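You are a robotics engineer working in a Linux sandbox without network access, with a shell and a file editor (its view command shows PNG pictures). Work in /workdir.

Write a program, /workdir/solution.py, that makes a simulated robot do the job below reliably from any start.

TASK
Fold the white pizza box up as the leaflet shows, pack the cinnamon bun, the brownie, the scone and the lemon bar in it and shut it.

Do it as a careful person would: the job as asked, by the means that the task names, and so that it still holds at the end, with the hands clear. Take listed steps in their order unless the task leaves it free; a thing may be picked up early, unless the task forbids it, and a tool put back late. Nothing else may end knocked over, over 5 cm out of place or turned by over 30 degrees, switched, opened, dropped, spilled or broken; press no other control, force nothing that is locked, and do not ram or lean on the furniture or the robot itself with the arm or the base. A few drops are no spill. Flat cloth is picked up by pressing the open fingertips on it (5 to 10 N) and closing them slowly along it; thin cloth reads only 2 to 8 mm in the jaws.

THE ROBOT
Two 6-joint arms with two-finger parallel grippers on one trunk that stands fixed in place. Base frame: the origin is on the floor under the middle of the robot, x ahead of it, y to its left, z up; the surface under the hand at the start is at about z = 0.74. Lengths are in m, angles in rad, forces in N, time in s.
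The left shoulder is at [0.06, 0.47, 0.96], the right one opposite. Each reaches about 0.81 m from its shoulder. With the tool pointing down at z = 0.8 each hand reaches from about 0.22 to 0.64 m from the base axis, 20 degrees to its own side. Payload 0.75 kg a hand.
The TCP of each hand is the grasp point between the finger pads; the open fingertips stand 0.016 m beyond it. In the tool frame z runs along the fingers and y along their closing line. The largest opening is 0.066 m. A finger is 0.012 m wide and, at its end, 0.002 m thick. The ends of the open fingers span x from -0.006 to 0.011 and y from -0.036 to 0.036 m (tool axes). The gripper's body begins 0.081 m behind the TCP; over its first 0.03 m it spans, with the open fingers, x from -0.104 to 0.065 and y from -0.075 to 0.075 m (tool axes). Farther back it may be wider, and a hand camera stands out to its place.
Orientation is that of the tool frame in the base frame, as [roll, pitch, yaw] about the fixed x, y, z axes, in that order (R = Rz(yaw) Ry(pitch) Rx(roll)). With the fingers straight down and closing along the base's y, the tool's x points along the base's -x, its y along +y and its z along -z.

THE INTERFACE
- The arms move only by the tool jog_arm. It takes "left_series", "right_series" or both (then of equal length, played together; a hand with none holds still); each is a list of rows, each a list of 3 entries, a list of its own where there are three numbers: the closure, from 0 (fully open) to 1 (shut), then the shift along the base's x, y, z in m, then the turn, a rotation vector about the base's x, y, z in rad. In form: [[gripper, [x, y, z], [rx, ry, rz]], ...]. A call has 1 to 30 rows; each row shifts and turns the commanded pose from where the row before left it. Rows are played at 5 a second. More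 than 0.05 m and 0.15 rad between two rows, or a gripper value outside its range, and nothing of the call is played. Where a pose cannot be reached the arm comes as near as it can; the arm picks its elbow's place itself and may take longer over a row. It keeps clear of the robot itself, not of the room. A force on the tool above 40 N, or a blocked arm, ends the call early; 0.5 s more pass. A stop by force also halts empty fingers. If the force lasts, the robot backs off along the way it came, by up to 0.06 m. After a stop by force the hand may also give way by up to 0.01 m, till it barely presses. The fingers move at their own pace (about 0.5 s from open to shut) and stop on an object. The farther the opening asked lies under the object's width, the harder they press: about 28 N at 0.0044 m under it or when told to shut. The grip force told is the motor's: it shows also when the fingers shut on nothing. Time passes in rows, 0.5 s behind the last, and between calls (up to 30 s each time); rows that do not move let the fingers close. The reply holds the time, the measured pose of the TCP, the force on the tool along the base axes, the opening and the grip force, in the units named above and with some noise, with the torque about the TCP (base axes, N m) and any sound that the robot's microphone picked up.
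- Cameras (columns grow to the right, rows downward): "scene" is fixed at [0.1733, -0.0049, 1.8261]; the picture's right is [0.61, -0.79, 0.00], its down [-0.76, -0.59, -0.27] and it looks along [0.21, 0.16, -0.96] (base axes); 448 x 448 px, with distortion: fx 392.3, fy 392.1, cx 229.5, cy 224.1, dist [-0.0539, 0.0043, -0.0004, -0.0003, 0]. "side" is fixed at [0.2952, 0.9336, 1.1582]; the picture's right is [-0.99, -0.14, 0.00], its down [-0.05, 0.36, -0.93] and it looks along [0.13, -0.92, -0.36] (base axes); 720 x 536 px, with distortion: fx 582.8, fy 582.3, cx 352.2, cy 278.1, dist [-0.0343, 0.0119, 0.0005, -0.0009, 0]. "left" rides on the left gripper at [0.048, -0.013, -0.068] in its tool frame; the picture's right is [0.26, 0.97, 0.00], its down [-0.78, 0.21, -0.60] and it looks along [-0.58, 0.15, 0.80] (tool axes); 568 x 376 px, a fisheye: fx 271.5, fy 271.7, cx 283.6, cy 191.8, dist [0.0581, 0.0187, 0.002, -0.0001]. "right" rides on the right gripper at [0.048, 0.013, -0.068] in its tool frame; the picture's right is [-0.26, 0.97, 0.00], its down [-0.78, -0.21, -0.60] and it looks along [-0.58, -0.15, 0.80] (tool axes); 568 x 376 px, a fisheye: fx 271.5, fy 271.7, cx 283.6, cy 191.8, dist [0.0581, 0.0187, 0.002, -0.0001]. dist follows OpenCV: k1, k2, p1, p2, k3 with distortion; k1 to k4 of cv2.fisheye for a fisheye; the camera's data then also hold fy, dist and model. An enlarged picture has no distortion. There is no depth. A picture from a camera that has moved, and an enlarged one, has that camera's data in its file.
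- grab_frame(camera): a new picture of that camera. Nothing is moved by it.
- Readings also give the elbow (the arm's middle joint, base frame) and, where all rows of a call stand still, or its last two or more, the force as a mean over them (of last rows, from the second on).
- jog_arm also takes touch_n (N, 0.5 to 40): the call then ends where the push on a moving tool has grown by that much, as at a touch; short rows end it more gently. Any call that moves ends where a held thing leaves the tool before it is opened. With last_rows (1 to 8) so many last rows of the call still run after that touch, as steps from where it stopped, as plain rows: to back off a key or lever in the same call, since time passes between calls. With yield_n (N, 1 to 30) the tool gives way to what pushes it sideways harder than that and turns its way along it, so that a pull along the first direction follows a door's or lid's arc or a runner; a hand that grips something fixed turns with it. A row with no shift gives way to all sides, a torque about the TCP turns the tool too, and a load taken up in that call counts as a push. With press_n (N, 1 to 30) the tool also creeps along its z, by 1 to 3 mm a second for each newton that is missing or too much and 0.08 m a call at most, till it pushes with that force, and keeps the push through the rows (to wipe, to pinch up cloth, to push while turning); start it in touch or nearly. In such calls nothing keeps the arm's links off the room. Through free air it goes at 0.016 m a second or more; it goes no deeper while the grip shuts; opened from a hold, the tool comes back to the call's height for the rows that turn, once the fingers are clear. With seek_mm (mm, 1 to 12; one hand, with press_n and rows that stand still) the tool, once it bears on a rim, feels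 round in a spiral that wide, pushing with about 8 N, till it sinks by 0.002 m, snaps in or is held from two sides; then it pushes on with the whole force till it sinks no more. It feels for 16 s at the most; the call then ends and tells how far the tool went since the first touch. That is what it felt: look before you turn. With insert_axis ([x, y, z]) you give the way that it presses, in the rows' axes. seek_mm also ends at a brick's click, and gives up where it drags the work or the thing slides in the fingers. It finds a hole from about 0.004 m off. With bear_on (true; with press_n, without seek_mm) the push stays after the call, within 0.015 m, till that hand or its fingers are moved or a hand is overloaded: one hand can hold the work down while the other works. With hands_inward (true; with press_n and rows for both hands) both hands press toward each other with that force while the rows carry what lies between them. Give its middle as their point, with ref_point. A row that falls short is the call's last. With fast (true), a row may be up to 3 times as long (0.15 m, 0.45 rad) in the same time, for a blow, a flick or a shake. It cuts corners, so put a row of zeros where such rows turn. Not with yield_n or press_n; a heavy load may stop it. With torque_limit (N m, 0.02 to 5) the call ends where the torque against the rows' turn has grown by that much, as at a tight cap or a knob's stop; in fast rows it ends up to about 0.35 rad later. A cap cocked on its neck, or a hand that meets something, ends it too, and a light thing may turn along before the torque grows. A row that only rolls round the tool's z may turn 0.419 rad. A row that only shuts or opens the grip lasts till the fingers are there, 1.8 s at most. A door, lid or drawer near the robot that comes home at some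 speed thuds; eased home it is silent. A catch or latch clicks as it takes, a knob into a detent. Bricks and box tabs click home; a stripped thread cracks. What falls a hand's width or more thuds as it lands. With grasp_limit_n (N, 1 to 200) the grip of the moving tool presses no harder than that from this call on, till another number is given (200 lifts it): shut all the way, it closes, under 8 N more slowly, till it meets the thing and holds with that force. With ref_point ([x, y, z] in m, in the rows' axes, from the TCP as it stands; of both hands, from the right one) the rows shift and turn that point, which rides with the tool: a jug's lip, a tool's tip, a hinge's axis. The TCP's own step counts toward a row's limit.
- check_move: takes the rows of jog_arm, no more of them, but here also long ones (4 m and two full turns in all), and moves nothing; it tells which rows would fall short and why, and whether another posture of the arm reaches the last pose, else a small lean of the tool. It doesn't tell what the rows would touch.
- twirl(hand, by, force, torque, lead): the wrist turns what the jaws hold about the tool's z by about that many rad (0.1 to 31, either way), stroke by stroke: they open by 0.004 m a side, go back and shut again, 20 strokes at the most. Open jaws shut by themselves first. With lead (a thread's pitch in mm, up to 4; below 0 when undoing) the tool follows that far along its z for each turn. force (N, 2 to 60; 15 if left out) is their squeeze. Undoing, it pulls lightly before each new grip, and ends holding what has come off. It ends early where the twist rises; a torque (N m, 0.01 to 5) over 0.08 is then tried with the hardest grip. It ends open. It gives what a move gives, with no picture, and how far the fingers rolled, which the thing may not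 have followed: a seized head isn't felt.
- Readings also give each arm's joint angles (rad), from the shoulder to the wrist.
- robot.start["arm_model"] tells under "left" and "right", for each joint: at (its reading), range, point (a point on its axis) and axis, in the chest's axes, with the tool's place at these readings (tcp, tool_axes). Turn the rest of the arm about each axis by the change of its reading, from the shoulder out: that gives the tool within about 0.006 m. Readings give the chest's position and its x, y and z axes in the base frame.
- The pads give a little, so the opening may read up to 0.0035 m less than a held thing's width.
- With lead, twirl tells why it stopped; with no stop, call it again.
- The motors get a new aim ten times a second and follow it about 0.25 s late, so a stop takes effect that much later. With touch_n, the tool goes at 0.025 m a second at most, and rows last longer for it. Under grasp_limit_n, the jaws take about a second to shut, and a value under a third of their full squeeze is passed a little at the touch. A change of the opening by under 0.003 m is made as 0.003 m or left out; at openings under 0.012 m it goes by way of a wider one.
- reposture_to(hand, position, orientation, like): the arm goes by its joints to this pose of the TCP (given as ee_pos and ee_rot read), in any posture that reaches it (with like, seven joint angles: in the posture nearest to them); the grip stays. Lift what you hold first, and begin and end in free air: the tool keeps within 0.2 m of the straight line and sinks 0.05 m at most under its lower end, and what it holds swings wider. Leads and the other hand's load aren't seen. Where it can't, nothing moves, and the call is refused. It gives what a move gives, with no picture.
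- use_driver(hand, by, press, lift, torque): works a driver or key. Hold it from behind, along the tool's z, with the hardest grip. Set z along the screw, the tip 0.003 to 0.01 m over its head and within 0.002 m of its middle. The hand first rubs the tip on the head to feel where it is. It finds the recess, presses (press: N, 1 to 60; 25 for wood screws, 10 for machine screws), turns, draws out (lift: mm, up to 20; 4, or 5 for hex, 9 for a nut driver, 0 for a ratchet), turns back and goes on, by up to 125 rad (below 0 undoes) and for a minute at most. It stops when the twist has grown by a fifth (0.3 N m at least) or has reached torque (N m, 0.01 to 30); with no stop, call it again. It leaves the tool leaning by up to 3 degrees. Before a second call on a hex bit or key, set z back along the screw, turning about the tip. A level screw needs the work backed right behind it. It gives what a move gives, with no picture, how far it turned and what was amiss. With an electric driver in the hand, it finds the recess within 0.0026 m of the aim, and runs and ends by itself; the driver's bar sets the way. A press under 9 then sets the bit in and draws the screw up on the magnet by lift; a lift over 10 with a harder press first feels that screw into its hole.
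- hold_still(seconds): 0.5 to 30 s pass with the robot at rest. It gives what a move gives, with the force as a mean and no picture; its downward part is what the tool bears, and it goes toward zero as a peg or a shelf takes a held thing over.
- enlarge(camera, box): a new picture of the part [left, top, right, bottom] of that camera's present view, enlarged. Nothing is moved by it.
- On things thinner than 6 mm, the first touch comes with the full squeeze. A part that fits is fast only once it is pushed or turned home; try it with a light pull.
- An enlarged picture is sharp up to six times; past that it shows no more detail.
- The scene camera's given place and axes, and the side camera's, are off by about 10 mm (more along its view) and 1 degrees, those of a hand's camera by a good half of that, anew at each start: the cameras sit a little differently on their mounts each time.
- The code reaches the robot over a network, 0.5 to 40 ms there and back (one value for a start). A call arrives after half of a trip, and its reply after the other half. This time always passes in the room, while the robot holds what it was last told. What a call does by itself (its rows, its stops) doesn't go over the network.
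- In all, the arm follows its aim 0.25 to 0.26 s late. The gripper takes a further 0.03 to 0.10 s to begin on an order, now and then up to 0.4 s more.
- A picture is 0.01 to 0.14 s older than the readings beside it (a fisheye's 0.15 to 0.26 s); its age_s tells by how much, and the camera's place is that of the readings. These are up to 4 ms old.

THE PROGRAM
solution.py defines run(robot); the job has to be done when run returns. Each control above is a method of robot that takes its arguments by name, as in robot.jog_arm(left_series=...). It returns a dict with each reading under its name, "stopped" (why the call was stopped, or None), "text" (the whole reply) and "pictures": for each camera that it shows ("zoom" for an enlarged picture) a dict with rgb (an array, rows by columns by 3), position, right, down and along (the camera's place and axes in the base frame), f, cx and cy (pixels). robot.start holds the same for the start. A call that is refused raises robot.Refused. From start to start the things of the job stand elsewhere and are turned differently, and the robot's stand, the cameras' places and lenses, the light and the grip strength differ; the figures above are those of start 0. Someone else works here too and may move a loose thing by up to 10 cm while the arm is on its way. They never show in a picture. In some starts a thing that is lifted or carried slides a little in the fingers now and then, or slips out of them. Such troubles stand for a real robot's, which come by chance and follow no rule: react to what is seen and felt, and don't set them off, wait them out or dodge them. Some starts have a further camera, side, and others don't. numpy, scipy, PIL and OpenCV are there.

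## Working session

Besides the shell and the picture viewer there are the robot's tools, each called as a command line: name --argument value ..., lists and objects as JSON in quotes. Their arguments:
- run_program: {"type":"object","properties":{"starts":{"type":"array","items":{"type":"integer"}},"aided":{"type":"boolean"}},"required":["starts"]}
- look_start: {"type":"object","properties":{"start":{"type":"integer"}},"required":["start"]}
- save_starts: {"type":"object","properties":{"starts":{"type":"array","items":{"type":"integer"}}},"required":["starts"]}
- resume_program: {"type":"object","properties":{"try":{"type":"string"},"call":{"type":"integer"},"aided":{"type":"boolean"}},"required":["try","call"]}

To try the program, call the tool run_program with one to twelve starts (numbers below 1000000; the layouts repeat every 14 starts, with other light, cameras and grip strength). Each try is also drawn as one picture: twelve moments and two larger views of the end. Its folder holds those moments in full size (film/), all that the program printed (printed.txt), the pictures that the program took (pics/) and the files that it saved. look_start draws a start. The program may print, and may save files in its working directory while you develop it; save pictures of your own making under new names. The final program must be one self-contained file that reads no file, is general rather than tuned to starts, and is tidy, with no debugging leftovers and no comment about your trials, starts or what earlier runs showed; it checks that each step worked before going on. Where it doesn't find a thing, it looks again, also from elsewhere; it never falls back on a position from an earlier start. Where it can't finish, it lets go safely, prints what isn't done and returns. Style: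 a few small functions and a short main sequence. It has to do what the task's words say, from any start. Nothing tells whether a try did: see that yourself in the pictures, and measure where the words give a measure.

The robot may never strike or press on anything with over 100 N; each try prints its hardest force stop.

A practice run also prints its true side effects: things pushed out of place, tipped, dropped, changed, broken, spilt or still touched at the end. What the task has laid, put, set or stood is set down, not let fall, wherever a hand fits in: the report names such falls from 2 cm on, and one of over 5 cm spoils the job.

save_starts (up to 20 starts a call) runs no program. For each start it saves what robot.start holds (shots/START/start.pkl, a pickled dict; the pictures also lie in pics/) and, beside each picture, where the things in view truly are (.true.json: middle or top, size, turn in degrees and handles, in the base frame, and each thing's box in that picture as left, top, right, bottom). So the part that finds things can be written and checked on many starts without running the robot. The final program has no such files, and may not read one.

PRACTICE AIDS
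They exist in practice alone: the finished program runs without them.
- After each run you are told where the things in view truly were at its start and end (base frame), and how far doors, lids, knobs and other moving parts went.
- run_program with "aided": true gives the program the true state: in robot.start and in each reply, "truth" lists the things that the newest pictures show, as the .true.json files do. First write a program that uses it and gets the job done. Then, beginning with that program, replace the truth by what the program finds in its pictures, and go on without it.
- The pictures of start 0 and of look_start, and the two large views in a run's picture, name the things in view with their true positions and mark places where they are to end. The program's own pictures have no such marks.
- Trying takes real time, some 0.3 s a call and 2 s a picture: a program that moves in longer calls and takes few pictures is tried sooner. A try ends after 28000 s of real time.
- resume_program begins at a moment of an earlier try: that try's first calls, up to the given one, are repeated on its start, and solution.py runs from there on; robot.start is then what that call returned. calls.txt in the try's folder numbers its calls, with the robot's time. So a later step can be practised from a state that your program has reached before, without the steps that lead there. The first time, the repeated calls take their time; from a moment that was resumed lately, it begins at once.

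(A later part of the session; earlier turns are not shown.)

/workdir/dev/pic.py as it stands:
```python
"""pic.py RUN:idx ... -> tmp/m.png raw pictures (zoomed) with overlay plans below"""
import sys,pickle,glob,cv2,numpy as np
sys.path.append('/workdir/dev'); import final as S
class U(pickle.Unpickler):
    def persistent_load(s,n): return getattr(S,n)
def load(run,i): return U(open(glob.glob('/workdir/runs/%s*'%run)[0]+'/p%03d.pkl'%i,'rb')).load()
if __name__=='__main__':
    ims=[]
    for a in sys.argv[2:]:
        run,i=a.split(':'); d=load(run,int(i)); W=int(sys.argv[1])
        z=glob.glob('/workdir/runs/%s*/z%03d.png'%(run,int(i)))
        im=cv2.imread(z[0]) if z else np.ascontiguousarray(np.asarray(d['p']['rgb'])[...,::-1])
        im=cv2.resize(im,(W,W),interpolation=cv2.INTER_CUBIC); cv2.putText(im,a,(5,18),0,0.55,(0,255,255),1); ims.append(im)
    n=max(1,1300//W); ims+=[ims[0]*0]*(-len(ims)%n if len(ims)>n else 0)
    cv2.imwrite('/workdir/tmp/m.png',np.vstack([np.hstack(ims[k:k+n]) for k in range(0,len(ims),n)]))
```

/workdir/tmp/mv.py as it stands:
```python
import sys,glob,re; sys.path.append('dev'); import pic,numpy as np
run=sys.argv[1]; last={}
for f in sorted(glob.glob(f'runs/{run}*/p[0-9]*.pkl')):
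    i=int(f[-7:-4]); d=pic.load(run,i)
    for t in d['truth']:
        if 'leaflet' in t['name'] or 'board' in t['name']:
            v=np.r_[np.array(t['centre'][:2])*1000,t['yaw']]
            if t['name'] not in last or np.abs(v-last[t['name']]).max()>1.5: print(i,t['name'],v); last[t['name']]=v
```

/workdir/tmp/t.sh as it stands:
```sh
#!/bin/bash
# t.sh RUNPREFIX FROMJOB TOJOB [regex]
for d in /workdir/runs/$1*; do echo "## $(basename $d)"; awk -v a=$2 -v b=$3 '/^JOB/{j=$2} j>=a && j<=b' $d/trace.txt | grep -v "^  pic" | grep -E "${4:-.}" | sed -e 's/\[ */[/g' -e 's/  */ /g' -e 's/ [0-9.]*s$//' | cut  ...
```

run_program --starts '[38,52,51,53]' --aided true

```text
start 38: the program ran to its end; ended at 238 s after 200 calls; force stops 0; side effects: scone on the floor; bun board was pushed out of place; picture: runs/068_start38/film.png
truly, at the start (base frame, m): white pizza box middle [0.37, -0.252, 0.741], turned 115.0 degrees; cinnamon bun middle [0.512, -0.048, 0.762], turned -34.0 degrees; white pizza box inside top [0.368, -0.252, 0.743], turned 115.0 degrees; brownie middle [0.44, 0.003, 0.761], turned -28.0 degrees; scone middle [0.49, 0.08, 0.763], turned -14.0 degrees; lemon bar middle [0.563, 0.03, 0.76], turned 51.0 degrees; white pizza box front wall middle [0.467, -0.206, 0.741], turned to -0.0 degrees (shut 90.0, open 0.0); white pizza box wall top middle [0.493, -0.194, 0.741], turned to -0.0 degrees (shut 90.0, open 0.0); white pizza box right side middle [0.326, -0.159, 0.741], turned to -0.0 degrees (shut 90.0, open 0.0); white pizza box right front ear middle [0.424, -0.114, 0.741], turned to -0.0 degrees (shut 90.0, open 0.0); white pizza box inner wall middle [0.519, -0.182, 0.741], turned to 0.0 degrees (shut 90.0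, open 0.0); white pizza box left side middle [0.413, -0.344, 0.741], turned to -0.0 degrees (shut 90.0, open 0.0); white pizza box left front ear middle [0.51, -0.299, 0.741], turned to -0.0 degrees (shut 90.0, open 0.0); white pizza box back wall middle [0.272, -0.297, 0.741], turned to -0.0 degrees (shut 90.0, open 0.0); white pizza box right back ear middle [0.23, -0.204, 0.741], turned to 0.0 degrees (shut 90.0, open 0.0); bun board middle [0.501, 0.016, 0.745], turned 146.0 degrees
truly, at the end (base frame, m): white pizza box middle [0.407, -0.121, 0.742], turned 86.0 degrees; cinnamon bun middle [0.541, 0.214, 0.762], turned -62.0 degrees; white pizza box inside top [0.405, -0.121, 0.743], turned 86.0 degrees; brownie middle [0.514, 0.101, 0.761], turned 10.0 degrees; scone middle [-0.133, 0.661, 0.013], turned 17.0 degrees; lemon bar middle [0.622, 0.174, 0.76], turned 76.0 degrees; box leaflet middle [0.531, -0.487, 0.873], turned -137.0 degrees; white pizza box left back ear middle [0.294, -0.216, 0.742], turned to 0.0 degrees (shut 90.0, open 0.0); white pizza box left lid wing middle [0.189, -0.198, 0.742], turned to 0.0 degrees (shut 90.0, open 0.0); white pizza box left side middle [0.4, -0.223, 0.742], turned to 0.0 degrees (shut 90.0, open 0.0)
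truly, parts that move: white pizza box front wall turns from 90 (shut) to 0 (open) degrees: -0 at the start, -0 to 0.1 on the way, 0 at the end; white pizza box wall top turns from 90 (shut) to 0 (open) degrees: -0 at the start, -0 to 0.2 on the way, 0.2 at the end; white pizza box right side turns from 90 (shut) to 0 (open) degrees: -0 at the start, -0 to 0.1 on the way, 0 at the end; white pizza box right front ear turns from 90 (shut) to 0 (open) degrees: -0 at the start, -0 to 0.2 on the way, 0 at the end; white pizza box inner wall turns from 90 (shut) to 0 (open) degrees: 0 at the start, 0 to 0.2 on the way, 0.2 at the end; white pizza box left side turns from 90 (shut) to 0 (open) degrees: -0 at the start, -0 to -0 on the way, 0 at the end; white pizza box left front ear turns from 90 (shut) to 0 (open) degrees: -0 at the start, -0 to -0 on the way, 0 at the end; white pizza box back wall turns from 90 (shut) to 0 (open) degrees: -0 at the start, -0 to -0 on the way, -0 at the end
Could not slide the blank into reach yet.
Could not slide the blank into reach yet.
Could not slide the blank into reach yet.
Not done: slide the blank into reach; calibrate the arms; place the blank; fold the near side wall; fold the far side wall; fold the far back ear; fold the near back ear; fold the far front ear; fold the near front ear; raise the front wall; roll the front wall over; raise the back wall; turn the far wing in; turn the near wing in; turn the flap in; crease the far wing; crease the near wing; stand the lid up; pack the cinnamon bun; pack the lemon bar; pack the brownie; pack the scone; shut the lid; put the board back

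start 52: the program ran to its end; ended at 1226 s after 680 calls; force stops 0; side effects: none; picture: runs/068_start52/film.png
truly, at the start (base frame, m): white pizza box middle [0.37, -0.252, 0.741], turned 115.0 degrees; cinnamon bun middle [0.512, -0.048, 0.762], turned -34.0 degrees; white pizza box inside top [0.368, -0.252, 0.743], turned 115.0 degrees; brownie middle [0.44, 0.003, 0.761], turned -28.0 degrees; scone middle [0.49, 0.08, 0.763], turned -14.0 degrees; lemon bar middle [0.563, 0.03, 0.76], turned 51.0 degrees; bun board middle [0.501, 0.016, 0.745], turned 146.0 degrees; white pizza box right front ear middle [0.424, -0.114, 0.741], turned to -0.0 degrees (shut 90.0, open 0.0); white pizza box right side middle [0.326, -0.159, 0.741], turned to -0.0 degrees (shut 90.0, open 0.0); white pizza box back wall middle [0.272, -0.297, 0.741], turned to -0.0 degrees (shut 90.0, open 0.0); white pizza box right back ear middle [0.23, -0.204, 0.741], turned to 0.0 degrees (shut 90.0, open 0.0); white pizza box left side middle [0.413, -0.344, 0.741], turned to -0.0 degrees (shut 90.0, open 0.0); white pizza box front wall middle [0.467, -0.206, 0.741], turned to -0.0 degrees (shut 90.0, open 0.0); white pizza box left back ear middle [0.316, -0.389, 0.741], turned to 0.0 degrees (shut 90.0, open 0.0); white pizza box wall top middle [0.493, -0.194, 0.741], turned to -0.0 degrees (shut 90.0, open 0.0); white pizza box left front ear middle [0.51, -0.299, 0.741], turned to -0.0 degrees (shut 90.0, open 0.0)
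truly, at the end (base frame, m): white pizza box middle [0.39, -0.157, 0.741], turned -176.0 degrees; cinnamon bun middle [0.361, -0.205, 0.755], turned -79.0 degrees; white pizza box inside top [0.39, -0.159, 0.743], turned -176.0 degrees; brownie middle [0.354, -0.132, 0.754], turned -87.0 degrees; scone middle [0.42, -0.126, 0.757], turned -70.0 degrees; lemon bar middle [0.426, -0.187, 0.753], turned 94.0 degrees; box leaflet middle [0.531, -0.487, 0.873], turned -137.0 degrees; white pizza box right back ear middle [0.347, -0.239, 0.767], turned to 89.5 degrees (shut 90.0, open 0.0); white pizza box back wall middle [0.396, -0.24, 0.767], turned to 87.7 degrees (shut 90.0, open 0.0); white pizza box right lid wing middle [0.32, -0.167, 0.77], turned to 94.5 degrees (shut 90.0, open 0.0); white pizza box right side middle [0.314, -0.163, 0.767], turned to 89.6 degrees (shut 90.0, open 0.0); white pizza box left back ear middle [0.443, -0.232, 0.767], turned to 89.5 degrees (shut 90.0, open 0.0); white pizza box lid middle [0.391, -0.164, 0.79], turned to 94.3 degrees (shut 90.0, open 0.0)
truly, parts that move: white pizza box right front ear turns from 90 (shut) to 0 (open) degrees: -0 at the start, -53.7 to 154.8 on the way, 89.6 at the end; white pizza box right side turns from 90 (shut) to 0 (open) degrees: -0 at the start, -0 to 153.3 on the way, 89.6 at the end; white pizza box back wall turns from 90 (shut) to 0 (open) degrees: -0 at the start, -2 to 90.5 on the way, 87.7 at the end; white pizza box right back ear turns from 90 (shut) to 0 (open) degrees: 0 at the start, -53.7 to 157.2 on the way, 89.5 at the end; white pizza box left side turns from 90 (shut) to 0 (open) degrees: -0 at the start, -0 to 149.9 on the way, 89.6 at the end; white pizza box front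 wall turns from 90 (shut) to 0 (open) degrees: -0 at the start, -0.1 to 91.4 on the way, 89.6 at the end; white pizza box left back ear turns from 90 (shut) to 0 (open) degrees: 0 at the start, -39.8 to 153.7 on the way, 89.5 at the end; white pizza box wall top turns from 90 (shut) to 0 (open) degrees: -0 at the start, -0.2 to 96.9 on the way, 83.6 at the end
Could not slide the blank into reach yet.
The box is folded, packed and shut.

start 51: the program ran to its end; ended at 1058 s after 531 calls; force stops 0; side effects: none; picture: runs/068_start51/film.png
truly, at the start (base frame, m): white pizza box middle [0.325, -0.183, 0.741], turned 167.0 degrees; cinnamon bun middle [0.576, 0.044, 0.762], turned -36.0 degrees; white pizza box inside top [0.325, -0.185, 0.743], turned 167.0 degrees; brownie middle [0.506, 0.098, 0.761], turned -30.0 degrees; scone middle [0.559, 0.173, 0.763], turned -16.0 degrees; lemon bar middle [0.631, 0.12, 0.76], turned 49.0 degrees; bun board middle [0.568, 0.109, 0.745], turned 144.0 degrees; white pizza box inner wall middle [0.363, -0.023, 0.741], turned to 0.0 degrees (shut 90.0, open 0.0); white pizza box right side middle [0.226, -0.16, 0.741], turned to -0.0 degrees (shut 90.0, open 0.0); white pizza box front wall middle [0.35, -0.079, 0.741], turned to -0.0 degrees (shut 90.0, open 0.0); white pizza box wall top middle [0.356, -0.05, 0.741], turned to -0.0 degrees (shut 90.0, open 0.0); white pizza box left side middle [0.425, -0.206, 0.741], turned to -0.0 degrees (shut 90.0, open 0.0); white pizza box back wall middle [0.301, -0.288, 0.741], turned to -0.0 degrees (shut 90.0, open 0.0); white pizza box right front ear middle [0.25, -0.055, 0.741], turned to -0.0 degrees (shut 90.0, open 0.0); white pizza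 box right back ear middle [0.202, -0.264, 0.741], turned to 0.0 degrees (shut 90.0, open 0.0); white pizza box left front ear middle [0.449, -0.101, 0.741], turned to -0.0 degrees (shut 90.0, open 0.0)
truly, at the end (base frame, m): white pizza box middle [0.39, -0.024, 0.741], turned 179.0 degrees; cinnamon bun middle [0.364, -0.07, 0.755], turned -94.0 degrees; white pizza box inside top [0.39, -0.026, 0.743], turned 179.0 degrees; brownie middle [0.359, 0.001, 0.754], turned -90.0 degrees; scone middle [0.418, 0.0, 0.757], turned -81.0 degrees; lemon bar middle [0.424, -0.059, 0.753], turned 89.0 degrees; box leaflet middle [0.589, -0.429, 0.873], turned -121.0 degrees
truly, parts that move: white pizza box inner wall turns from 90 (shut) to 0 (open) degrees: 0 at the start, 0 to 110.2 on the way, 96.9 at the end; white pizza box right side turns from 90 (shut) to 0 (open) degrees: -0 at the start, -0 to 154.2 on the way, 89.8 at the end; white pizza box front wall turns from 90 (shut) to 0 (open) degrees: -0 at the start, -0 to 91.3 on the way, 89.5 at the end; white pizza box wall top turns from 90 (shut) to 0 (open) degrees: -0 at the start, -0.1 to 97.6 on the way, 83.4 at the end; white pizza box left side turns from 90 (shut) to 0 (open) degrees: -0 at the start, -0 to 151.7 on the way, 89.6 at the end; white pizza box back wall turns from 90 (shut) to 0 (open) degrees: -0 at the start, -2 to 90.5 on the way, 87.7 at the end; white pizza box right front ear turns from 90 (shut) to 0 (open) degrees: -0 at the start, -56.7 to 155.3 on the way, 89.6 at the end; white pizza box right back ear turns from 90 (shut) to 0 (open) degrees: 0 at the start, -56.7 to 153 on the way, 89.5 at the end
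Could not fold the far side wall yet.
The box is folded, packed and shut.

start 53: the program ran to its end; ended at 928 s after 464 calls; force stops 0; side effects: none; picture: runs/068_start53/film.png
truly, at the start (base frame, m): white pizza box middle [0.386, -0.029, 0.741], turned 171.0 degrees; cinnamon bun middle [0.267, 0.449, 0.762], turned -171.0 degrees; white pizza box inside top [0.386, -0.03, 0.743], turned 171.0 degrees; brownie middle [0.355, 0.46, 0.761], turned -165.0 degrees; scone middle [0.37, 0.37, 0.763], turned -151.0 degrees; lemon bar middle [0.282, 0.357, 0.76], turned -86.0 degrees; white pizza box right front ear middle [0.302, 0.093, 0.741], turned to -0.0 degrees (shut 90.0, open 0.0); white pizza box right side middle [0.285, -0.013, 0.741], turned to -0.0 degrees (shut 90.0, open 0.0); white pizza box front wall middle [0.403, 0.077, 0.741], turned to -0.0 degrees (shut 90.0, open 0.0); white pizza box wall top middle [0.407, 0.106, 0.741], turned to -0.0 degrees (shut 90.0, open 0.0); white pizza box inner wall middle [0.411, 0.134, 0.741], turned to 0.0 degrees (shut 90.0, open 0.0); white pizza box right back ear middle [0.269, -0.118, 0.741], turned to 0.0 degrees (shut 90.0, open 0.0); white pizza box back wall middle [0.369, -0.135, 0.741], turned to -0.0 degrees (shut 90.0, open 0.0); bun board middle [0.318, 0.409, 0.745], turned 9.0 degrees; white pizza box left front ear middle [0.503, 0.062, 0.741], turned to -0.0 degrees (shut 90.0, open 0.0); white pizza box left side middle [0.487, -0.044, 0.741], turned to -0.0 degrees (shut 90.0, open 0.0)
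truly, at the end (base frame, m): white pizza box middle [0.382, 0.023, 0.741], turned -180.0 degrees; cinnamon bun middle [0.357, -0.018, 0.755], turned 130.0 degrees; white pizza box inside top [0.382, 0.021, 0.743], turned -180.0 degrees; brownie middle [0.35, 0.048, 0.754], turned 90.0 degrees; scone middle [0.411, 0.05, 0.757], turned 136.0 degrees; lemon bar middle [0.416, -0.018, 0.753], turned -90.0 degrees; bun board middle [0.318, 0.409, 0.745], turned 9.0 degrees; towel middle [0.518, 0.535, 0.756], its own corners [[0.572, 0.636, 0.745], [0.435, 0.614, 0.742], [0.442, 0.417, 0.743], [0.594, 0.466, 0.741]], 26% lying open
truly, parts that move: white pizza box right front ear turns from 90 (shut) to 0 (open) degrees: -0 at the start, -50.9 to 157.1 on the way, 89.6 at the end; white pizza box right side turns from 90 (shut) to 0 (open) degrees: -0 at the start, -0 to 152.5 on the way, 88.8 at the end; white pizza box front wall turns from 90 (shut) to 0 (open) degrees: -0 at the start, -0 to 91.2 on the way, 89.6 at the end; white pizza box wall top turns from 90 (shut) to 0 (open) degrees: -0 at the start, -0.1 to 97.3 on the way, 82.9 at the end; white pizza box inner wall turns from 90 (shut) to 0 (open) degrees: 0 at the start, 0 to 111 on the way, 97.5 at the end; white pizza box right back ear turns from 90 (shut) to 0 (open) degrees: 0 at the start, -50.9 to 154.8 on the way, 89.7 at the end; white pizza box back wall turns from 90 (shut) to 0 (open) degrees: -0 at the start, -1.8 to 90.5 on the way, 87.7 at the end; white pizza box left front ear turns from 90 (shut) to 0 (open) degrees: -0 at the start, -47.8 to 156.3 on the way, 89.6 at the end
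The box is folded, packed and shut.
```

```bash
cd /workdir && tmp/t.sh 068_start38 0 2 | cut -c1-200 | head -150; python3 tmp/mv.py 068_start38
```

```text
## 068_start38
JOB 0 find the blank call 0
c1 2s reposture:579 | l e[-87 330 67] F[-2 1 -2] o66.0
c2 4s reposture:579 | r e[-161 -237 70] F[-2 0 -3] o66.0
 L2 [365.7 -258.7 -65.1] moved [-4.3 1.3 -0.1] mis 0.02 err [-4.3 -6.7 -0.1]
 align True [244. 245. 70.3 0.1] [-17.1 6.2 2. ] [-0.3 -0.8 0. ]
JOB 1 slide the blank into reach call 4
c5 6s survey:830 | l e[1 -1 2] F[0 1 4] o66.0 | r e[0 -1 1] F[1 -1 1] o66.0
c6 7s reposture:579 | l e[0 0 0] F[0 -1 -1] o66.0
c7 8s reposture:579 | r e[1 -1 -1] F[-1 1 -2] o66.0
 L3 [365.7 -258.8 -65.1] moved [-0. -0.1 -0. ] mis 0.01 err [-4.3 -6.8 -0.1]
 food cinnamon bun 0.72 [477.5 76. 750. ] 0 err [-34.5 124. ] yaw -34.0 tilt 0
 food lemon bar 0.73 [560. 22. 750.] 50 err [-3. -8.] yaw 51.0 tilt 0
 food brownie 0.89 [435.5 -5. 750. ] 60 err [-4.5 -8. ] yaw -28.0 tilt 0
 food scone 0.79 [483.5 73. 750. ] 0 err [-6.5 -7. ] yaw -14.0 tilt 0
c11 12s push_board:974 | r e[-3 0 1] F[-2 7 0] o0.0
c12 14s push_board:975 | r e[-2 -2 0] F[-1 4 -2] o0.0
c13 15s feel:921 | r e[-2 -2 6] F[-4 12 -23] o0.0
c14 16s feel:921 | r e[-2 -2 1] F[2 -7 -4] o0.0
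c15 18s push_board:978 | r e[-1 2 2] F[-2 8 -2] o0.0
c16 19s feel:921 | r e[0 1 1] F[0 2 -13] o0.0
c17 21s push_board:978 | r e[0 1 3] F[-3 7 -2] o0.0
c18 22s feel:921 | r e[1 -1 -1] F[0 -1 -14] o0.0
c19 22s feel:921 | r e[1 -1 0] F[-4 8 -15] o0.0
c20 25s push_board:978 | r e[2 1 1] F[-4 9 -2] o0.0
c21 26s feel:921 | r e[2 -1 0] F[-1 0 -14] o0.0
c22 28s push_board:978 | r e[1 1 3] F[-5 9 -2] o0.0
c23 29s push_board:979 | r e[-1 0 0] F[5 -9 5] o0.0
c24 30s push_board:980 | r e[0 0 -1] F[1 0 2] o0.0
c25 34s survey:830 | l e[1 1 3] F[0 2 0] o66.0 | r e[0 -2 -1] F[-1 -2 -1] o0.0
c26 35s reposture:579 | l e[0 0 -1] F[1 -1 -3] o66.0
c27 36s reposture:579 | r e[0 -2 -4] F[1 1 1] o0.0
 L6 [365.7 -258.9 -65.2] moved [-0. -0.1 -0. ] mis 0.01 err [-4.3 -6.9 -0.2]
 food cinnamon bun 0.73 [500.5 97. 750. ] 0 err [-6.5 -6. ] yaw -87.0 tilt 0
 food lemon bar 0.74 [559. 22. 750.] 50 err [-4. -8.] yaw 51.0 tilt 0
 food brownie 0.87 [428.5 2.5 750. ] 75 err [-4.5 -8.5] yaw -15.0 tilt 0
 food scone 0.63 [490. 149.5 750. ] 0 err [-7. -3.5] yaw -3.0 tilt 13
c31 39s slide:941 | r e[1 -6 -1] F[-1 3 -1] o45.6
 L9 [365.3 -259.1 -65.2] moved [-0.3 -0.2 0. ] mis 0.02 err [-4.7 -7.1 -0.2]
c33 41s slide:944 | r e[1 -3 -2] F[-1 -1 -2] o45.6
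c34 42s feel:921 | r e[2 -10 -7] F[-2 0 -9] o45.6
c35 43s feel:921 | r e[1 -8 0] F[-2 12 -29] o45.6
c36 48s slide:948 | r e[9 -1 -1] F[-2 0 -19] o45.6
 >> heard: thud
c37 49s slide:949 | r e[3 3 2] F[0 0 1] o45.6
 L10 [428.1 -109.8 -80.1] moved [0.1 -29.8 -15. ] mis 0.32 err [-3.9 4.2 2.9]
 L12 [428.2 -121.9 -83.6] moved [0.2 3.1 1.5] mis 0.02 err [-3.8 -7.9 -0.6]
c41 52s slide:941 | r e[-1 0 0] F[4 -5 2] o45.6
 L13 [428. -121.7 -83.7] moved [-0.1 0.2 -0. ] mis 0.02 err [-4. -7.7 -0.7]
c43 54s slide:944 | r e[2 -2 -3] F[1 0 -2] o45.6
c44 55s feel:921 | r e[3 -4 -1] F[-5 7 -20] o45.6
c45 57s slide:948 | r e[7 2 0] F[-4 1 -18] o45.6
c46 58s slide:949 | r e[3 2 1] F[-1 1 4] o45.6
 L14 [434.9 -92.3 -88.8] moved [6.9 -12.3 -5.2] mis 0.02 err [-3.1 -7.3 0.2]
c48 60s slide:941 | r e[1 -1 1] F[5 -5 1] o45.6
 L15 [434.9 -92.1 -88.8] moved [0. 0.2 -0. ] mis 0.02 err [-3.1 -7.1 0.2]
c50 62s slide:944 | r e[0 1 1] F[2 0 -1] o45.6
c51 63s feel:921 | r e[4 -2 -1] F[-3 3 -20] o45.4
c52 65s slide:948 | r e[7 5 1] F[0 -2 -17] o45.6
c53 66s slide:949 | r e[2 1 1] F[-1 1 2] o45.6
 L16 [435.6 -84.5 -90.6] moved [7.6 -4.5 -1.8] mis 0.02 err [-3.4 -7.5 -0.6]
c55 68s slide:941 | r e[1 -2 -1] F[-5 5 -1] o45.6
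 L17 [435.6 -84.6 -90.5] moved [-0.1 -0.1 0.1] mis 0.02 err [-3.4 -7.6 -0.5]
c57 70s slide:944 | r e[2 -4 0] F[1 -1 -2] o45.6
c58 71s feel:921 | r e[4 -6 1] F[-5 5 -22] o45.6
c59 73s slide:948 | r e[3 -3 0] F[-3 2 -4] o45.6
c60 74s slide:949 | r e[-2 2 2] F[0 0 3] o45.6
 L18 [432.7 -80.5 -92.3] moved [4.7 -0.5 -1.6] mis 0.02 err [-3.3 -7.5 -0.3]
c62 76s slide:941 | r e[-1 1 1] F[-4 5 0] o45.6
 L19 [432.9 -80.8 -92.3] moved [0.2 -0.4 -0. ] mis 0.02 err [-3.1 -7.8 -0.3]
c64 78s slide:944 | r e[3 -3 -3] F[-4 4 -1] o45.6
c65 79s feel:921 | r e[4 -3 -1] F[-4 4 -23] o45.6
c66 81s slide:948 | r e[4 2 1] F[-7 6 -8] o45.8
c67 83s slide:949 | r e[1 3 1] F[-1 0 2] o45.6
 L20 [433.1 -80.1 -92.4] moved [5.1 -0.1 -0.2] mis 0.02 err [-3.9 -8.1 -0.4]
c69 85s slide:941 | r e[0 -1 -1] F[-5 6 -1] o45.6
 L21 [433.2 -80. -92.4] moved [0. 0.1 0. ] mis 0.02 err [-3.8 -8. -0.4]
c71 86s slide:944 | r e[1 -1 -1] F[2 -2 -2] o45.6
c72 88s feel:921 | r e[3 -2 0] F[-6 5 -23] o45.6
c73 89s slide:948 | r e[3 0 1] F[-4 4 -2] o45.6
c74 91s slide:949 | r e[0 1 0] F[-1 1 4] o45.6
 L22 [431.9 -79.9 -92.6] moved [3.9 0.1 -0.1] mis 0.02 err [-3.1 -7.9 -0.6]
c76 92s slide:941 | r e[-1 0 -1] F[-4 6 -1] o45.6
 L23 [431.8 -79.8 -92.5] moved [-0.1 0.1 0.1] mis 0.02 err [-3.2 -7.8 -0.5]
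c78 94s slide:944 | r e[2 -2 0] F[1 0 -2] o45.6
c79 95s feel:921 | r e[5 -3 0] F[-6 4 -20] o45.4
c80 97s slide:948 | r e[3 0 1] F[-4 3 -6] o45.6
c81 99s slide:949 | r e[2 2 0] F[-1 0 3] o45.6
 L24 [432.3 -79.6 -92.7] moved [4.3 0.4 -0.1] mis 0.02 err [-3.7 -7.6 0.3]
 !! not yet
c83 103s survey:830 | l e[1 2 -1] F[-1 1 1] o66.0 | r e[0 2 0] F[2 -2 -2] o45.6
c84 104s reposture:579 | l e[1 1 -2] F[-2 -2 -2] o66.0
c85 104s reposture:579 | r e[0 0 -1] F[1 -2 -2] o45.6
 L25 [432.3 -80. -92.8] moved [0.1 -0.4 -0.1] mis 0.01 err [-3.7 -8. 0.2]
 food cinnamon bun 0.78 [537.5 206.7 750. ] 0 err [-3.5 -7.3] yaw -62.0 tilt 0
 food lemon bar 0.77 [620. 166.2 750. ] 75 err [-2. -7.8] yaw 76.0 tilt 0
 food brownie 0.84 [510.5 92.7 750. ] 10 err [-2.5 -8.3] yaw 10.0 tilt 0
 food scone 0.50 [296. 62.7 750. ] 0 err [429. -598.3] yaw 17.0 tilt 0
 food brownie 0.82 [510. 95. 750.] 10 err [-3. -6.] yaw 10.0 tilt 0
 food cinnamon bun 0.78 [536.5 205.5 750. ] 0 err [-4.5 -8.5] yaw -62.0 tilt 0
 food lemon bar 0.77 [619. 166.5 750. ] 75 err [-3. -7.5] yaw 76.0 tilt 0
 food brownie 0.84 [509.5 93. 750. ] 10 err [-3.5 -8. ] yaw 10.0 tilt 0
 food scone 0.65 [664. -102. 750.] 0 err [797. -763.] yaw 17.0 tilt 0
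c91 109s slide:941 | r e[1 -2 4] F[-5 5 0] o45.6
 L30 [432.1 -79.7 -92.6] moved [-0.2 0.3 0.2] mis 0.02 err [-3.9 -7.7 0.4]
c93 111s slide:944 | r e[2 -4 0] F[2 0 -2] o45.6
c94 112s feel:921 | r e[4 -6 0] F[-5 3 -24] o45.6
c95 115s slide:948 | r e[-1 -2 1] F[-2 1 -5] o45.6
c96 116s slide:949 | r e[0 -1 0] F[-1 0 3] o45.6
 L31 [408. -124.3 -93.5] moved [8. 7.7 -0.7] mis 0.01 err [-4. -7.3 -0.5]
c98 118s slide:941 | r e[1 -1 0] F[-4 3 0] o45.6
 L32 [407.9 -124.3 -93.4] moved [-0.1 0. 0. ] mis 0.01 err [-4.1 -7.3 -0.4]
c100 120s slide:944 | r e[0 -3 -3] F[1 0 -2] o45.6
c101 121s feel:921 | r e[2 -5 0] F[-6 2 -24] o45.6
c102 123s slide:948 | r e[-1 -2 0] F[0 0 -3] o45.8
c103 125s slide:949 | r e[-3 1 1] F[0 0 2] o45.6
 L33 [404.3 -129.9 -93.8] moved [4.3 2.1 -0.3] mis 0.01 err [-3.7 -7.9 0.2]
c105 126s slide:941 | r e[0 -2 -1] F[-3 4 -1] o45.6
 L34 [404. -129.7 -93.8] moved [-0.2 0.3 0.1] mis 0.01 err [-4. -7.7 0.2]
c107 128s slide:944 | r e[1 -2 -1] F[1 0 -2] o45.6
c108 129s feel:921 | r e[3 -5 0] F[-5 3 -22] o45.6
c109 131s slide:948 | r e[1 -2 0] F[-2 3 -2] o45.8
c110 132s slide:949 | r e[-2 2 4] F[0 1 3] o45.6
 L35 [404.2 -129.7 -93.9] moved [4.2 2.3 -0. ] mis 0.01 err [-3.8 -7.7 0.1]
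c112 134s slide:941 | r e[-2 0 0] F[-5 5 -1] o45.6
 L36 [404. -129.7 -93.8] moved [-0.2 0. 0. ] mis 0.01 err [-4. -7.7 0.2]
c114 136s slide:944 | r e[0 -1 -1] F[1 1 -2] o45.6
c115 137s feel:921 | r e[3 -3 0] F[-4 3 -23] o45.6
c116 139s slide:948 | r e[2 -3 0] F[0 2 -4] o45.6
c117 141s slide:949 | r e[0 0 6] F[-1 0 3] o45.6
 L37 [402. -131.3 -94.1] moved [2. 0.7 -0.2] mis 0.01 err [-4. -7.3 -0.1]
c119 142s slide:941 | r e[1 -1 1] F[-4 3 1] o45.6
 L38 [401.9 -131.5 -94.1] moved [-0.1 -0.2 -0. ] mis 0.01 err [-4.1 -7.5 -0.1]
c121 144s slide:944 | r e[1 -1 1] F[1 0 -3] o45.6
c122 145s feel:921 | r e[4 -4 0] F[-5 4 -22] o45.6
c123 147s slide:948 | r e[3 -2 1] F[-2 2 -1] o45.6
c124 149s slide:949 | r e[-1 1 4] F[-2 0 3] o45.6
 L39 [402.4 -131.1 -94. ] moved [2.4 0.9 0.1] mis 0.01 err [-3.6 -8.1 -0. ]
c126 150s slide:941 | r e[0 0 -1] F[-3 4 0] o45.6
 L40 [402.2 -131.1 -94. ] moved [-0.2 0. 0. ] mis 0.01 err [-3.8 -8.1 0. ]
c128 152s slide:944 | r e[2 -1 0] F[1 0 -2] o45.6
c129 153s feel:921 | r e[5 -3 0] F[-4 3 -22] o45.6
c130 155s slide:948 | r e[4 -1 1] F[-3 1 -4] o45.6
c131 156s slide:949 | r e[0 2 1] F[-1 0 2] o45.6
 L41 [402.5 -130.2 -94.1] moved [2.5 1.8 -0.1] mis 0.01 err [-3.5 -7.2 -0.1]
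c133 158s slide:941 | r e[0 1 -2] F[-4 3 0] o45.6
 L42 [402.6 -130.5 -94. ] moved [0.1 -0.3 0.1] mis 0.02 err [-3.4 -7.5 -0. ]
c135 160s slide:944 | r e[1 -2 -2] F[2 0 -2] o45.6
c136 161s feel:921 | r e[3 -4 0] F[-2 2 -22] o45.6
c137 163s slide:948 | r e[2 -2 1] F[-2 1 -2] o45.6
1 box leaflet [ 531. -487. -137.]
```

View /workdir/runs/068_start38/film.png

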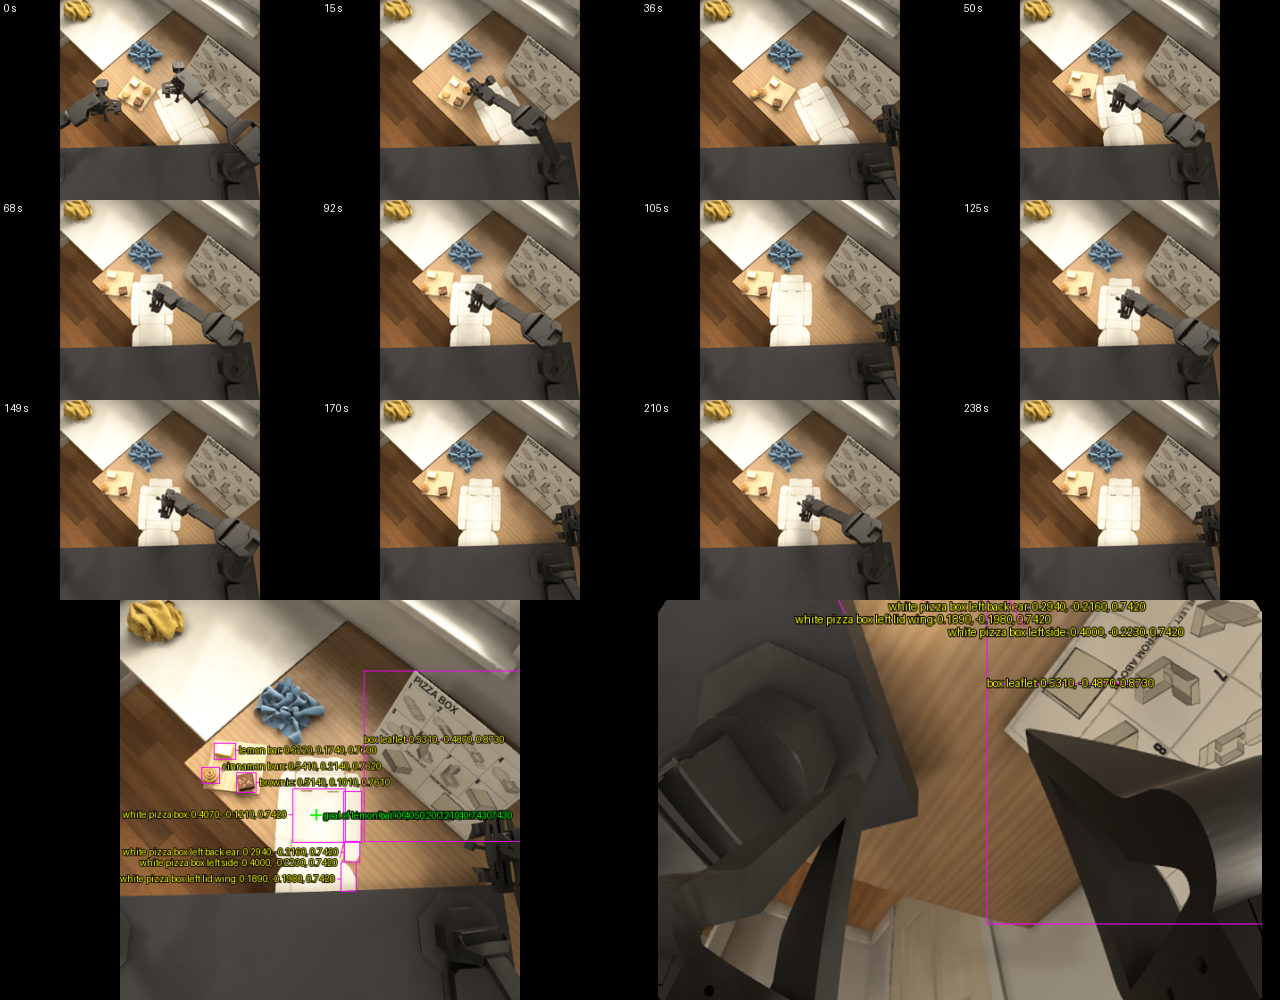

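```bash
cd /workdir && python3 dev/pic.py 700 068_start38:5 068_start52:5; tmp/t.sh 068_start52 0 2 'JOB|food|L[0-9]|!!|push_board|>>|pic' | cut -c1-200 | head -90; python3 tmp/mv.py 068_start52
```

```text
## 068_start52
JOB 0 find the blank call 0
 L2 [368.7 -267.9 -64.6] moved [-1.3 2.1 0.4] mis 0.02 err [-1.3 -15.9 0.4]
JOB 1 slide the blank into reach call 4
 L3 [368.4 -268. -64.7] moved [-0.3 -0.1 -0.1] mis 0.01 err [-1.6 -16. 0.3]
 food cinnamon bun 0.54 [476. 68.5 750. ] 0 err [-36. 116.5] yaw -34.0 tilt 0
 food lemon bar 0.42 [560. 14.5 750. ] 50 err [-3. -15.5] yaw 51.0 tilt 0
 food brownie 0.93 [435.5 -12.5 750. ] 60 err [-4.5 -15.5] yaw -28.0 tilt 0
 food scone 0.96 [485. 65.5 750. ] 0 err [-5. -14.5] yaw -14.0 tilt 0
 food brownie 0.89 [435. -12.5 750. ] 60 err [-5. -15.5] yaw -28.0 tilt 0
 food cinnamon bun 0.91 [508. -62.5 750. ] 0 err [-4. -14.5] yaw -34.0 tilt 0
 food lemon bar 0.83 [560.5 15.5 750. ] 50 err [-2.5 -14.5] yaw 51.0 tilt 0
 food brownie 0.93 [436. -13. 750.] 60 err [-4. -16.] yaw -28.0 tilt 0
 food scone 0.97 [485.5 65. 750. ] 0 err [-4.5 -15. ] yaw -14.0 tilt 0
c13 12s push_board:974 | r e[-2 -2 1] F[-1 5 -1] o0.0
c14 14s push_board:975 | r e[-2 -3 -2] F[1 -1 -1] o0.0
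c16 17s push_board:978 | r e[2 1 1] F[-2 7 -2] o0.0
c19 21s push_board:978 | r e[3 0 0] F[-3 7 -2] o0.0
c21 24s push_board:978 | r e[3 1 3] F[-3 9 -3] o0.0
c23 27s push_board:978 | r e[3 0 1] F[-5 11 -2] o0.0
c24 28s push_board:979 | r e[-1 -1 -1] F[4 -10 3] o0.0
c25 29s push_board:980 | r e[0 1 2] F[0 1 2] o0.0
 L8 [370.7 -265.5 -64.7] moved [2.3 2.4 -0. ] mis 0.01 err [-1.3 -16.5 0.3]
 food cinnamon bun 0.90 [584.3 56.3 750. ] 0 err [-4.7 -14.7] yaw -30.0 tilt 0
 food lemon bar 0.84 [630.8 137.3 750. ] 55 err [-3.2 -13.7] yaw 55.0 tilt 0
 food brownie 0.91 [509.3 99.8 750. ] 65 err [-3.7 -16.2] yaw -23.0 tilt 0
 food scone 0.95 [551.3 180.8 750. ] 0 err [-5.7 -15.2] yaw -9.0 tilt 0
 L11 [370.6 -265.4 -64.8] moved [-0.1 0.1 -0. ] mis 0.01 err [-1.4 -16.4 0.2]
 L12 [401.8 -133. -62. ] moved [1.8 -9. 2.7] mis 0.02 err [-2.2 -16. -0. ]
 L13 [402. -133. -62.1] moved [0.1 0. -0. ] mis 0.01 err [-2. -16. -0.1]
 L14 [405.2 -122. -61.9] moved [5.2 2. 0.1] mis 0.02 err [-2.8 -16. 0.1]
 L15 [405.3 -122.1 -62. ] moved [0.1 -0.1 -0.1] mis 0.09 err [-2.7 -16.1 -0. ]
 L16 [418.2 -100.1 -51.9] moved [18.2 23.9 -15. ] mis 0.44 err [12.2 2.9 7.1]
 L18 [403.6 -119.8 -58.6] moved [-11.4 -5.8 -1.7] mis 0.06 err [-2.4 -16.8 0.4]
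 L19 [403.7 -119.2 -58.6] moved [0.1 0.5 -0. ] mis 0.08 err [-2.3 -16.2 0.4]
 L20 [420.4 -99.2 -48.6] moved [20.4 24.8 -15. ] mis 0.44 err [15.4 3.8 7.4]
 L22 [402.9 -118.7 -56.1] moved [-7.1 5.3 2.5] mis 0.06 err [-2.1 -15.7 -0.1]
 L23 [402.9 -119.2 -56.1] moved [0. -0.4 0. ] mis 0.08 err [-2.1 -16.2 -0.1]
 L24 [413.6 -104.9 -46. ] moved [13.6 19.1 -14.9] mis 0.42 err [9.6 -2.9 7. ]
 L26 [401.9 -118.3 -53. ] moved [-8.1 -4.3 -1.9] mis 0.05 err [-2.1 -16.3 0. ]
 L27 [401.8 -118.4 -52.9] moved [-0.1 -0. 0.1] mis 0.09 err [-2.2 -16.4 0.1]
 L28 [410.3 -107.3 -43. ] moved [10.3 16.7 -15. ] mis 0.41 err [6.3 -6.3 7. ]
 L30 [401.7 -116.6 -49.9] moved [-3.3 -2.6 -1.9] mis 0.04 err [-2.3 -15.6 0.1]
 L31 [401.7 -117. -50. ] moved [0. -0.5 -0.1] mis 0.07 err [-2.3 -16. 0. ]
 L32 [404.1 -117.6 -39.9] moved [4.1 6.4 -15. ] mis 0.34 err [1.1 -15.6 5.1]
 L34 [400.6 -117.9 -45. ] moved [-4.4 -3.9 -0.1] mis 0.04 err [-2.4 -15.9 0. ]
 !! not yet
 L35 [400.5 -117.9 -44.9] moved [-0.1 -0.1 0.1] mis 0.01 err [-2.5 -15.9 0.1]
 food cinnamon bun 0.89 [584.9 59.6 750. ] 0 err [-4.1 -14.4] yaw -31.0 tilt 0
 food lemon bar 0.85 [631.4 139.1 750. ] 55 err [-3.6 -14.9] yaw 54.0 tilt 0
 food brownie 0.92 [509.9 104.6 750. ] 65 err [-4.1 -16.4] yaw -24.0 tilt 0
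 food scone 0.95 [553.4 185.6 750. ] 0 err [-5.6 -14.4] yaw -10.0 tilt 0
 L38 [400.5 -117.9 -44.9] moved [-0. 0. 0.] mis 0.07 err [-2.5 -15.9 0.1]
 L39 [402.4 -114.8 -34.9] moved [2.4 5.2 -15. ] mis 0.14 err [-1.6 -14.8 1.1]
 L40 [401.7 -116. -35.9] moved [-0.7 -1.2 -1. ] mis 0.08 err [-2.3 -16. 0.1]
 L41 [399.8 -114.6 -20.8] moved [-0.2 5.4 -10.9] mis 0.10 err [-2.2 -15.6 0.2]
 L42 [399.4 -115. -20.9] moved [-0.4 -0.3 -0.1] mis 0.05 err [-2.6 -16. 0.1]
 L43 [401.5 -114.1 -13.1] moved [1.5 5.9 -9.1] mis 0.05 err [-2.5 -15.1 0.9]
 L44 [401.5 -114.5 -13.2] moved [-0. -0.4 -0.1] mis 0.01 err [-2.5 -15.5 0.8]
 L45 [401.9 -114.5 -11.6] moved [1.9 5.5 -7.6] mis 0.02 err [-3.1 -15.5 0.4]
 L46 [401.9 -114.3 -11.6] moved [0. 0.3 -0. ] mis 0.01 err [-3.1 -15.3 0.4]
 L47 [402.1 -115. -10.2] moved [2.1 5. -6.2] mis 0.02 err [-2.9 -16. 0.8]
 L48 [402.1 -114.7 -10.2] moved [0. 0.2 0. ] mis 0.01 err [-2.9 -15.7 0.8]
 L49 [402.1 -115.3 -9.7] moved [2.1 4.7 -5.7] mis 0.01 err [-2.9 -15.3 0.3]
 L50 [402.2 -115.3 -9.7] moved [0. -0.1 0. ] mis 0.01 err [-2.8 -15.3 0.3]
 L51 [401.9 -115.6 -9.2] moved [1.9 4.4 -5.2] mis 0.01 err [-3.1 -15.6 0.8]
JOB 2 calibrate the arms call 150
 L52 [402. -115.8 -9.4] moved [0.1 -0.2 -0.1] mis 0.01 err [-3. -15.8 0.6]
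 L53 [386.7 -98.9 -13.2] moved [-15.3 16.9 -3.8] mis 0.34 err [-18.3 1.1 -3.2]
 L54 [390. -121.6 -10. ] moved [-12. -5.7 -0.6] mis 0.42 err [-15. -21.6 0. ]
 L55 [389.4 -128.8 -9.8] moved [-12.6 -13. -0.4] mis 0.43 err [-15.6 -28.8 0.2]
 L56 [398.5 -106.3 -8.2] moved [-3.5 9.5 1.1] mis 0.22 err [-6.5 -6.3 1.8]
 L57 [386.9 -142.1 -10.1] moved [-15.2 -26.3 -0.7] mis 0.40 err [-18.1 -42.1 -0.1]
 L58 [461.3 -121.9 -15.9] moved [59.2 -6. -6.5] mis 0.48 err [56.3 -21.9 -5.9]
 L59 [393.1 -104.4 -7.9] moved [-8.9 11.5 1.5] mis 0.24 err [-11.9 -4.4 2.1]
 L60 [405.6 -105.2 -10.2] moved [3.6 10.7 -0.8] mis 0.27 err [0.6 -5.2 -0.2]
 L61 [445.8 -96.9 25.5] moved [43.7 18.9 34.8] mis 0.41 err [40.8 3.1 35.5]
 L62 [407.5 -98.2 -10.3] moved [5.5 17.7 -0.9] mis 0.25 err [2.5 1.8 -0.3]
 L63 [411.6 -104.4 -12.3] moved [9.6 11.4 -3. ] mis 0.16 err [6.6 -4.4 -2.3]
 L64 [405. -104.3 -11.3] moved [3. 11.6 -2. ] mis 0.28 err [0. -4.3 -1.3]
 L65 [410.7 -107.5 -11.2] moved [8.7 8.3 -1.8] mis 0.10 err [5.7 -7.5 -1.2]
 L66 [406.7 -98.1 -10.8] moved [4.7 17.7 -1.4] mis 0.20 err [1.7 1.9 -0.8]
 L67 [413.3 -101.3 -9.9] moved [11.3 14.6 -0.6] mis 0.20 err [8.3 -1.3 0.1]
 L68 [401.9 -87.9 -10. ] moved [-0.1 28. -0.7] mis 0.14 err [-3.1 12.1 -0. ]
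 L69 [392.7 -98.1 -10.7] moved [-9.3 17.7 -1.3] mis 0.22 err [-12.3 1.9 -0.7]
 L70 [396.6 -103.5 -9.2] moved [-5.4 12.4 0.1] mis 0.38 err [-8.4 -3.5 0.8]
 L71 [397. -103.8 -8.8] moved [-5. 12. 0.6] mis 0.31 err [-8. -3.8 1.2]
 L72 [398.4 -107. -9.6] moved [-3.6 8.8 -0.3] mis 0.33 err [-6.6 -7. 0.4]
 L73 [401.9 -115.9 -9.3] moved [-0.1 -0. 0.1] mis 0.01 err [-3.1 -15.9 0.7]
1 box leaflet [ 531. -487. -137.]
53 bun board [574. 139. 149.]
```

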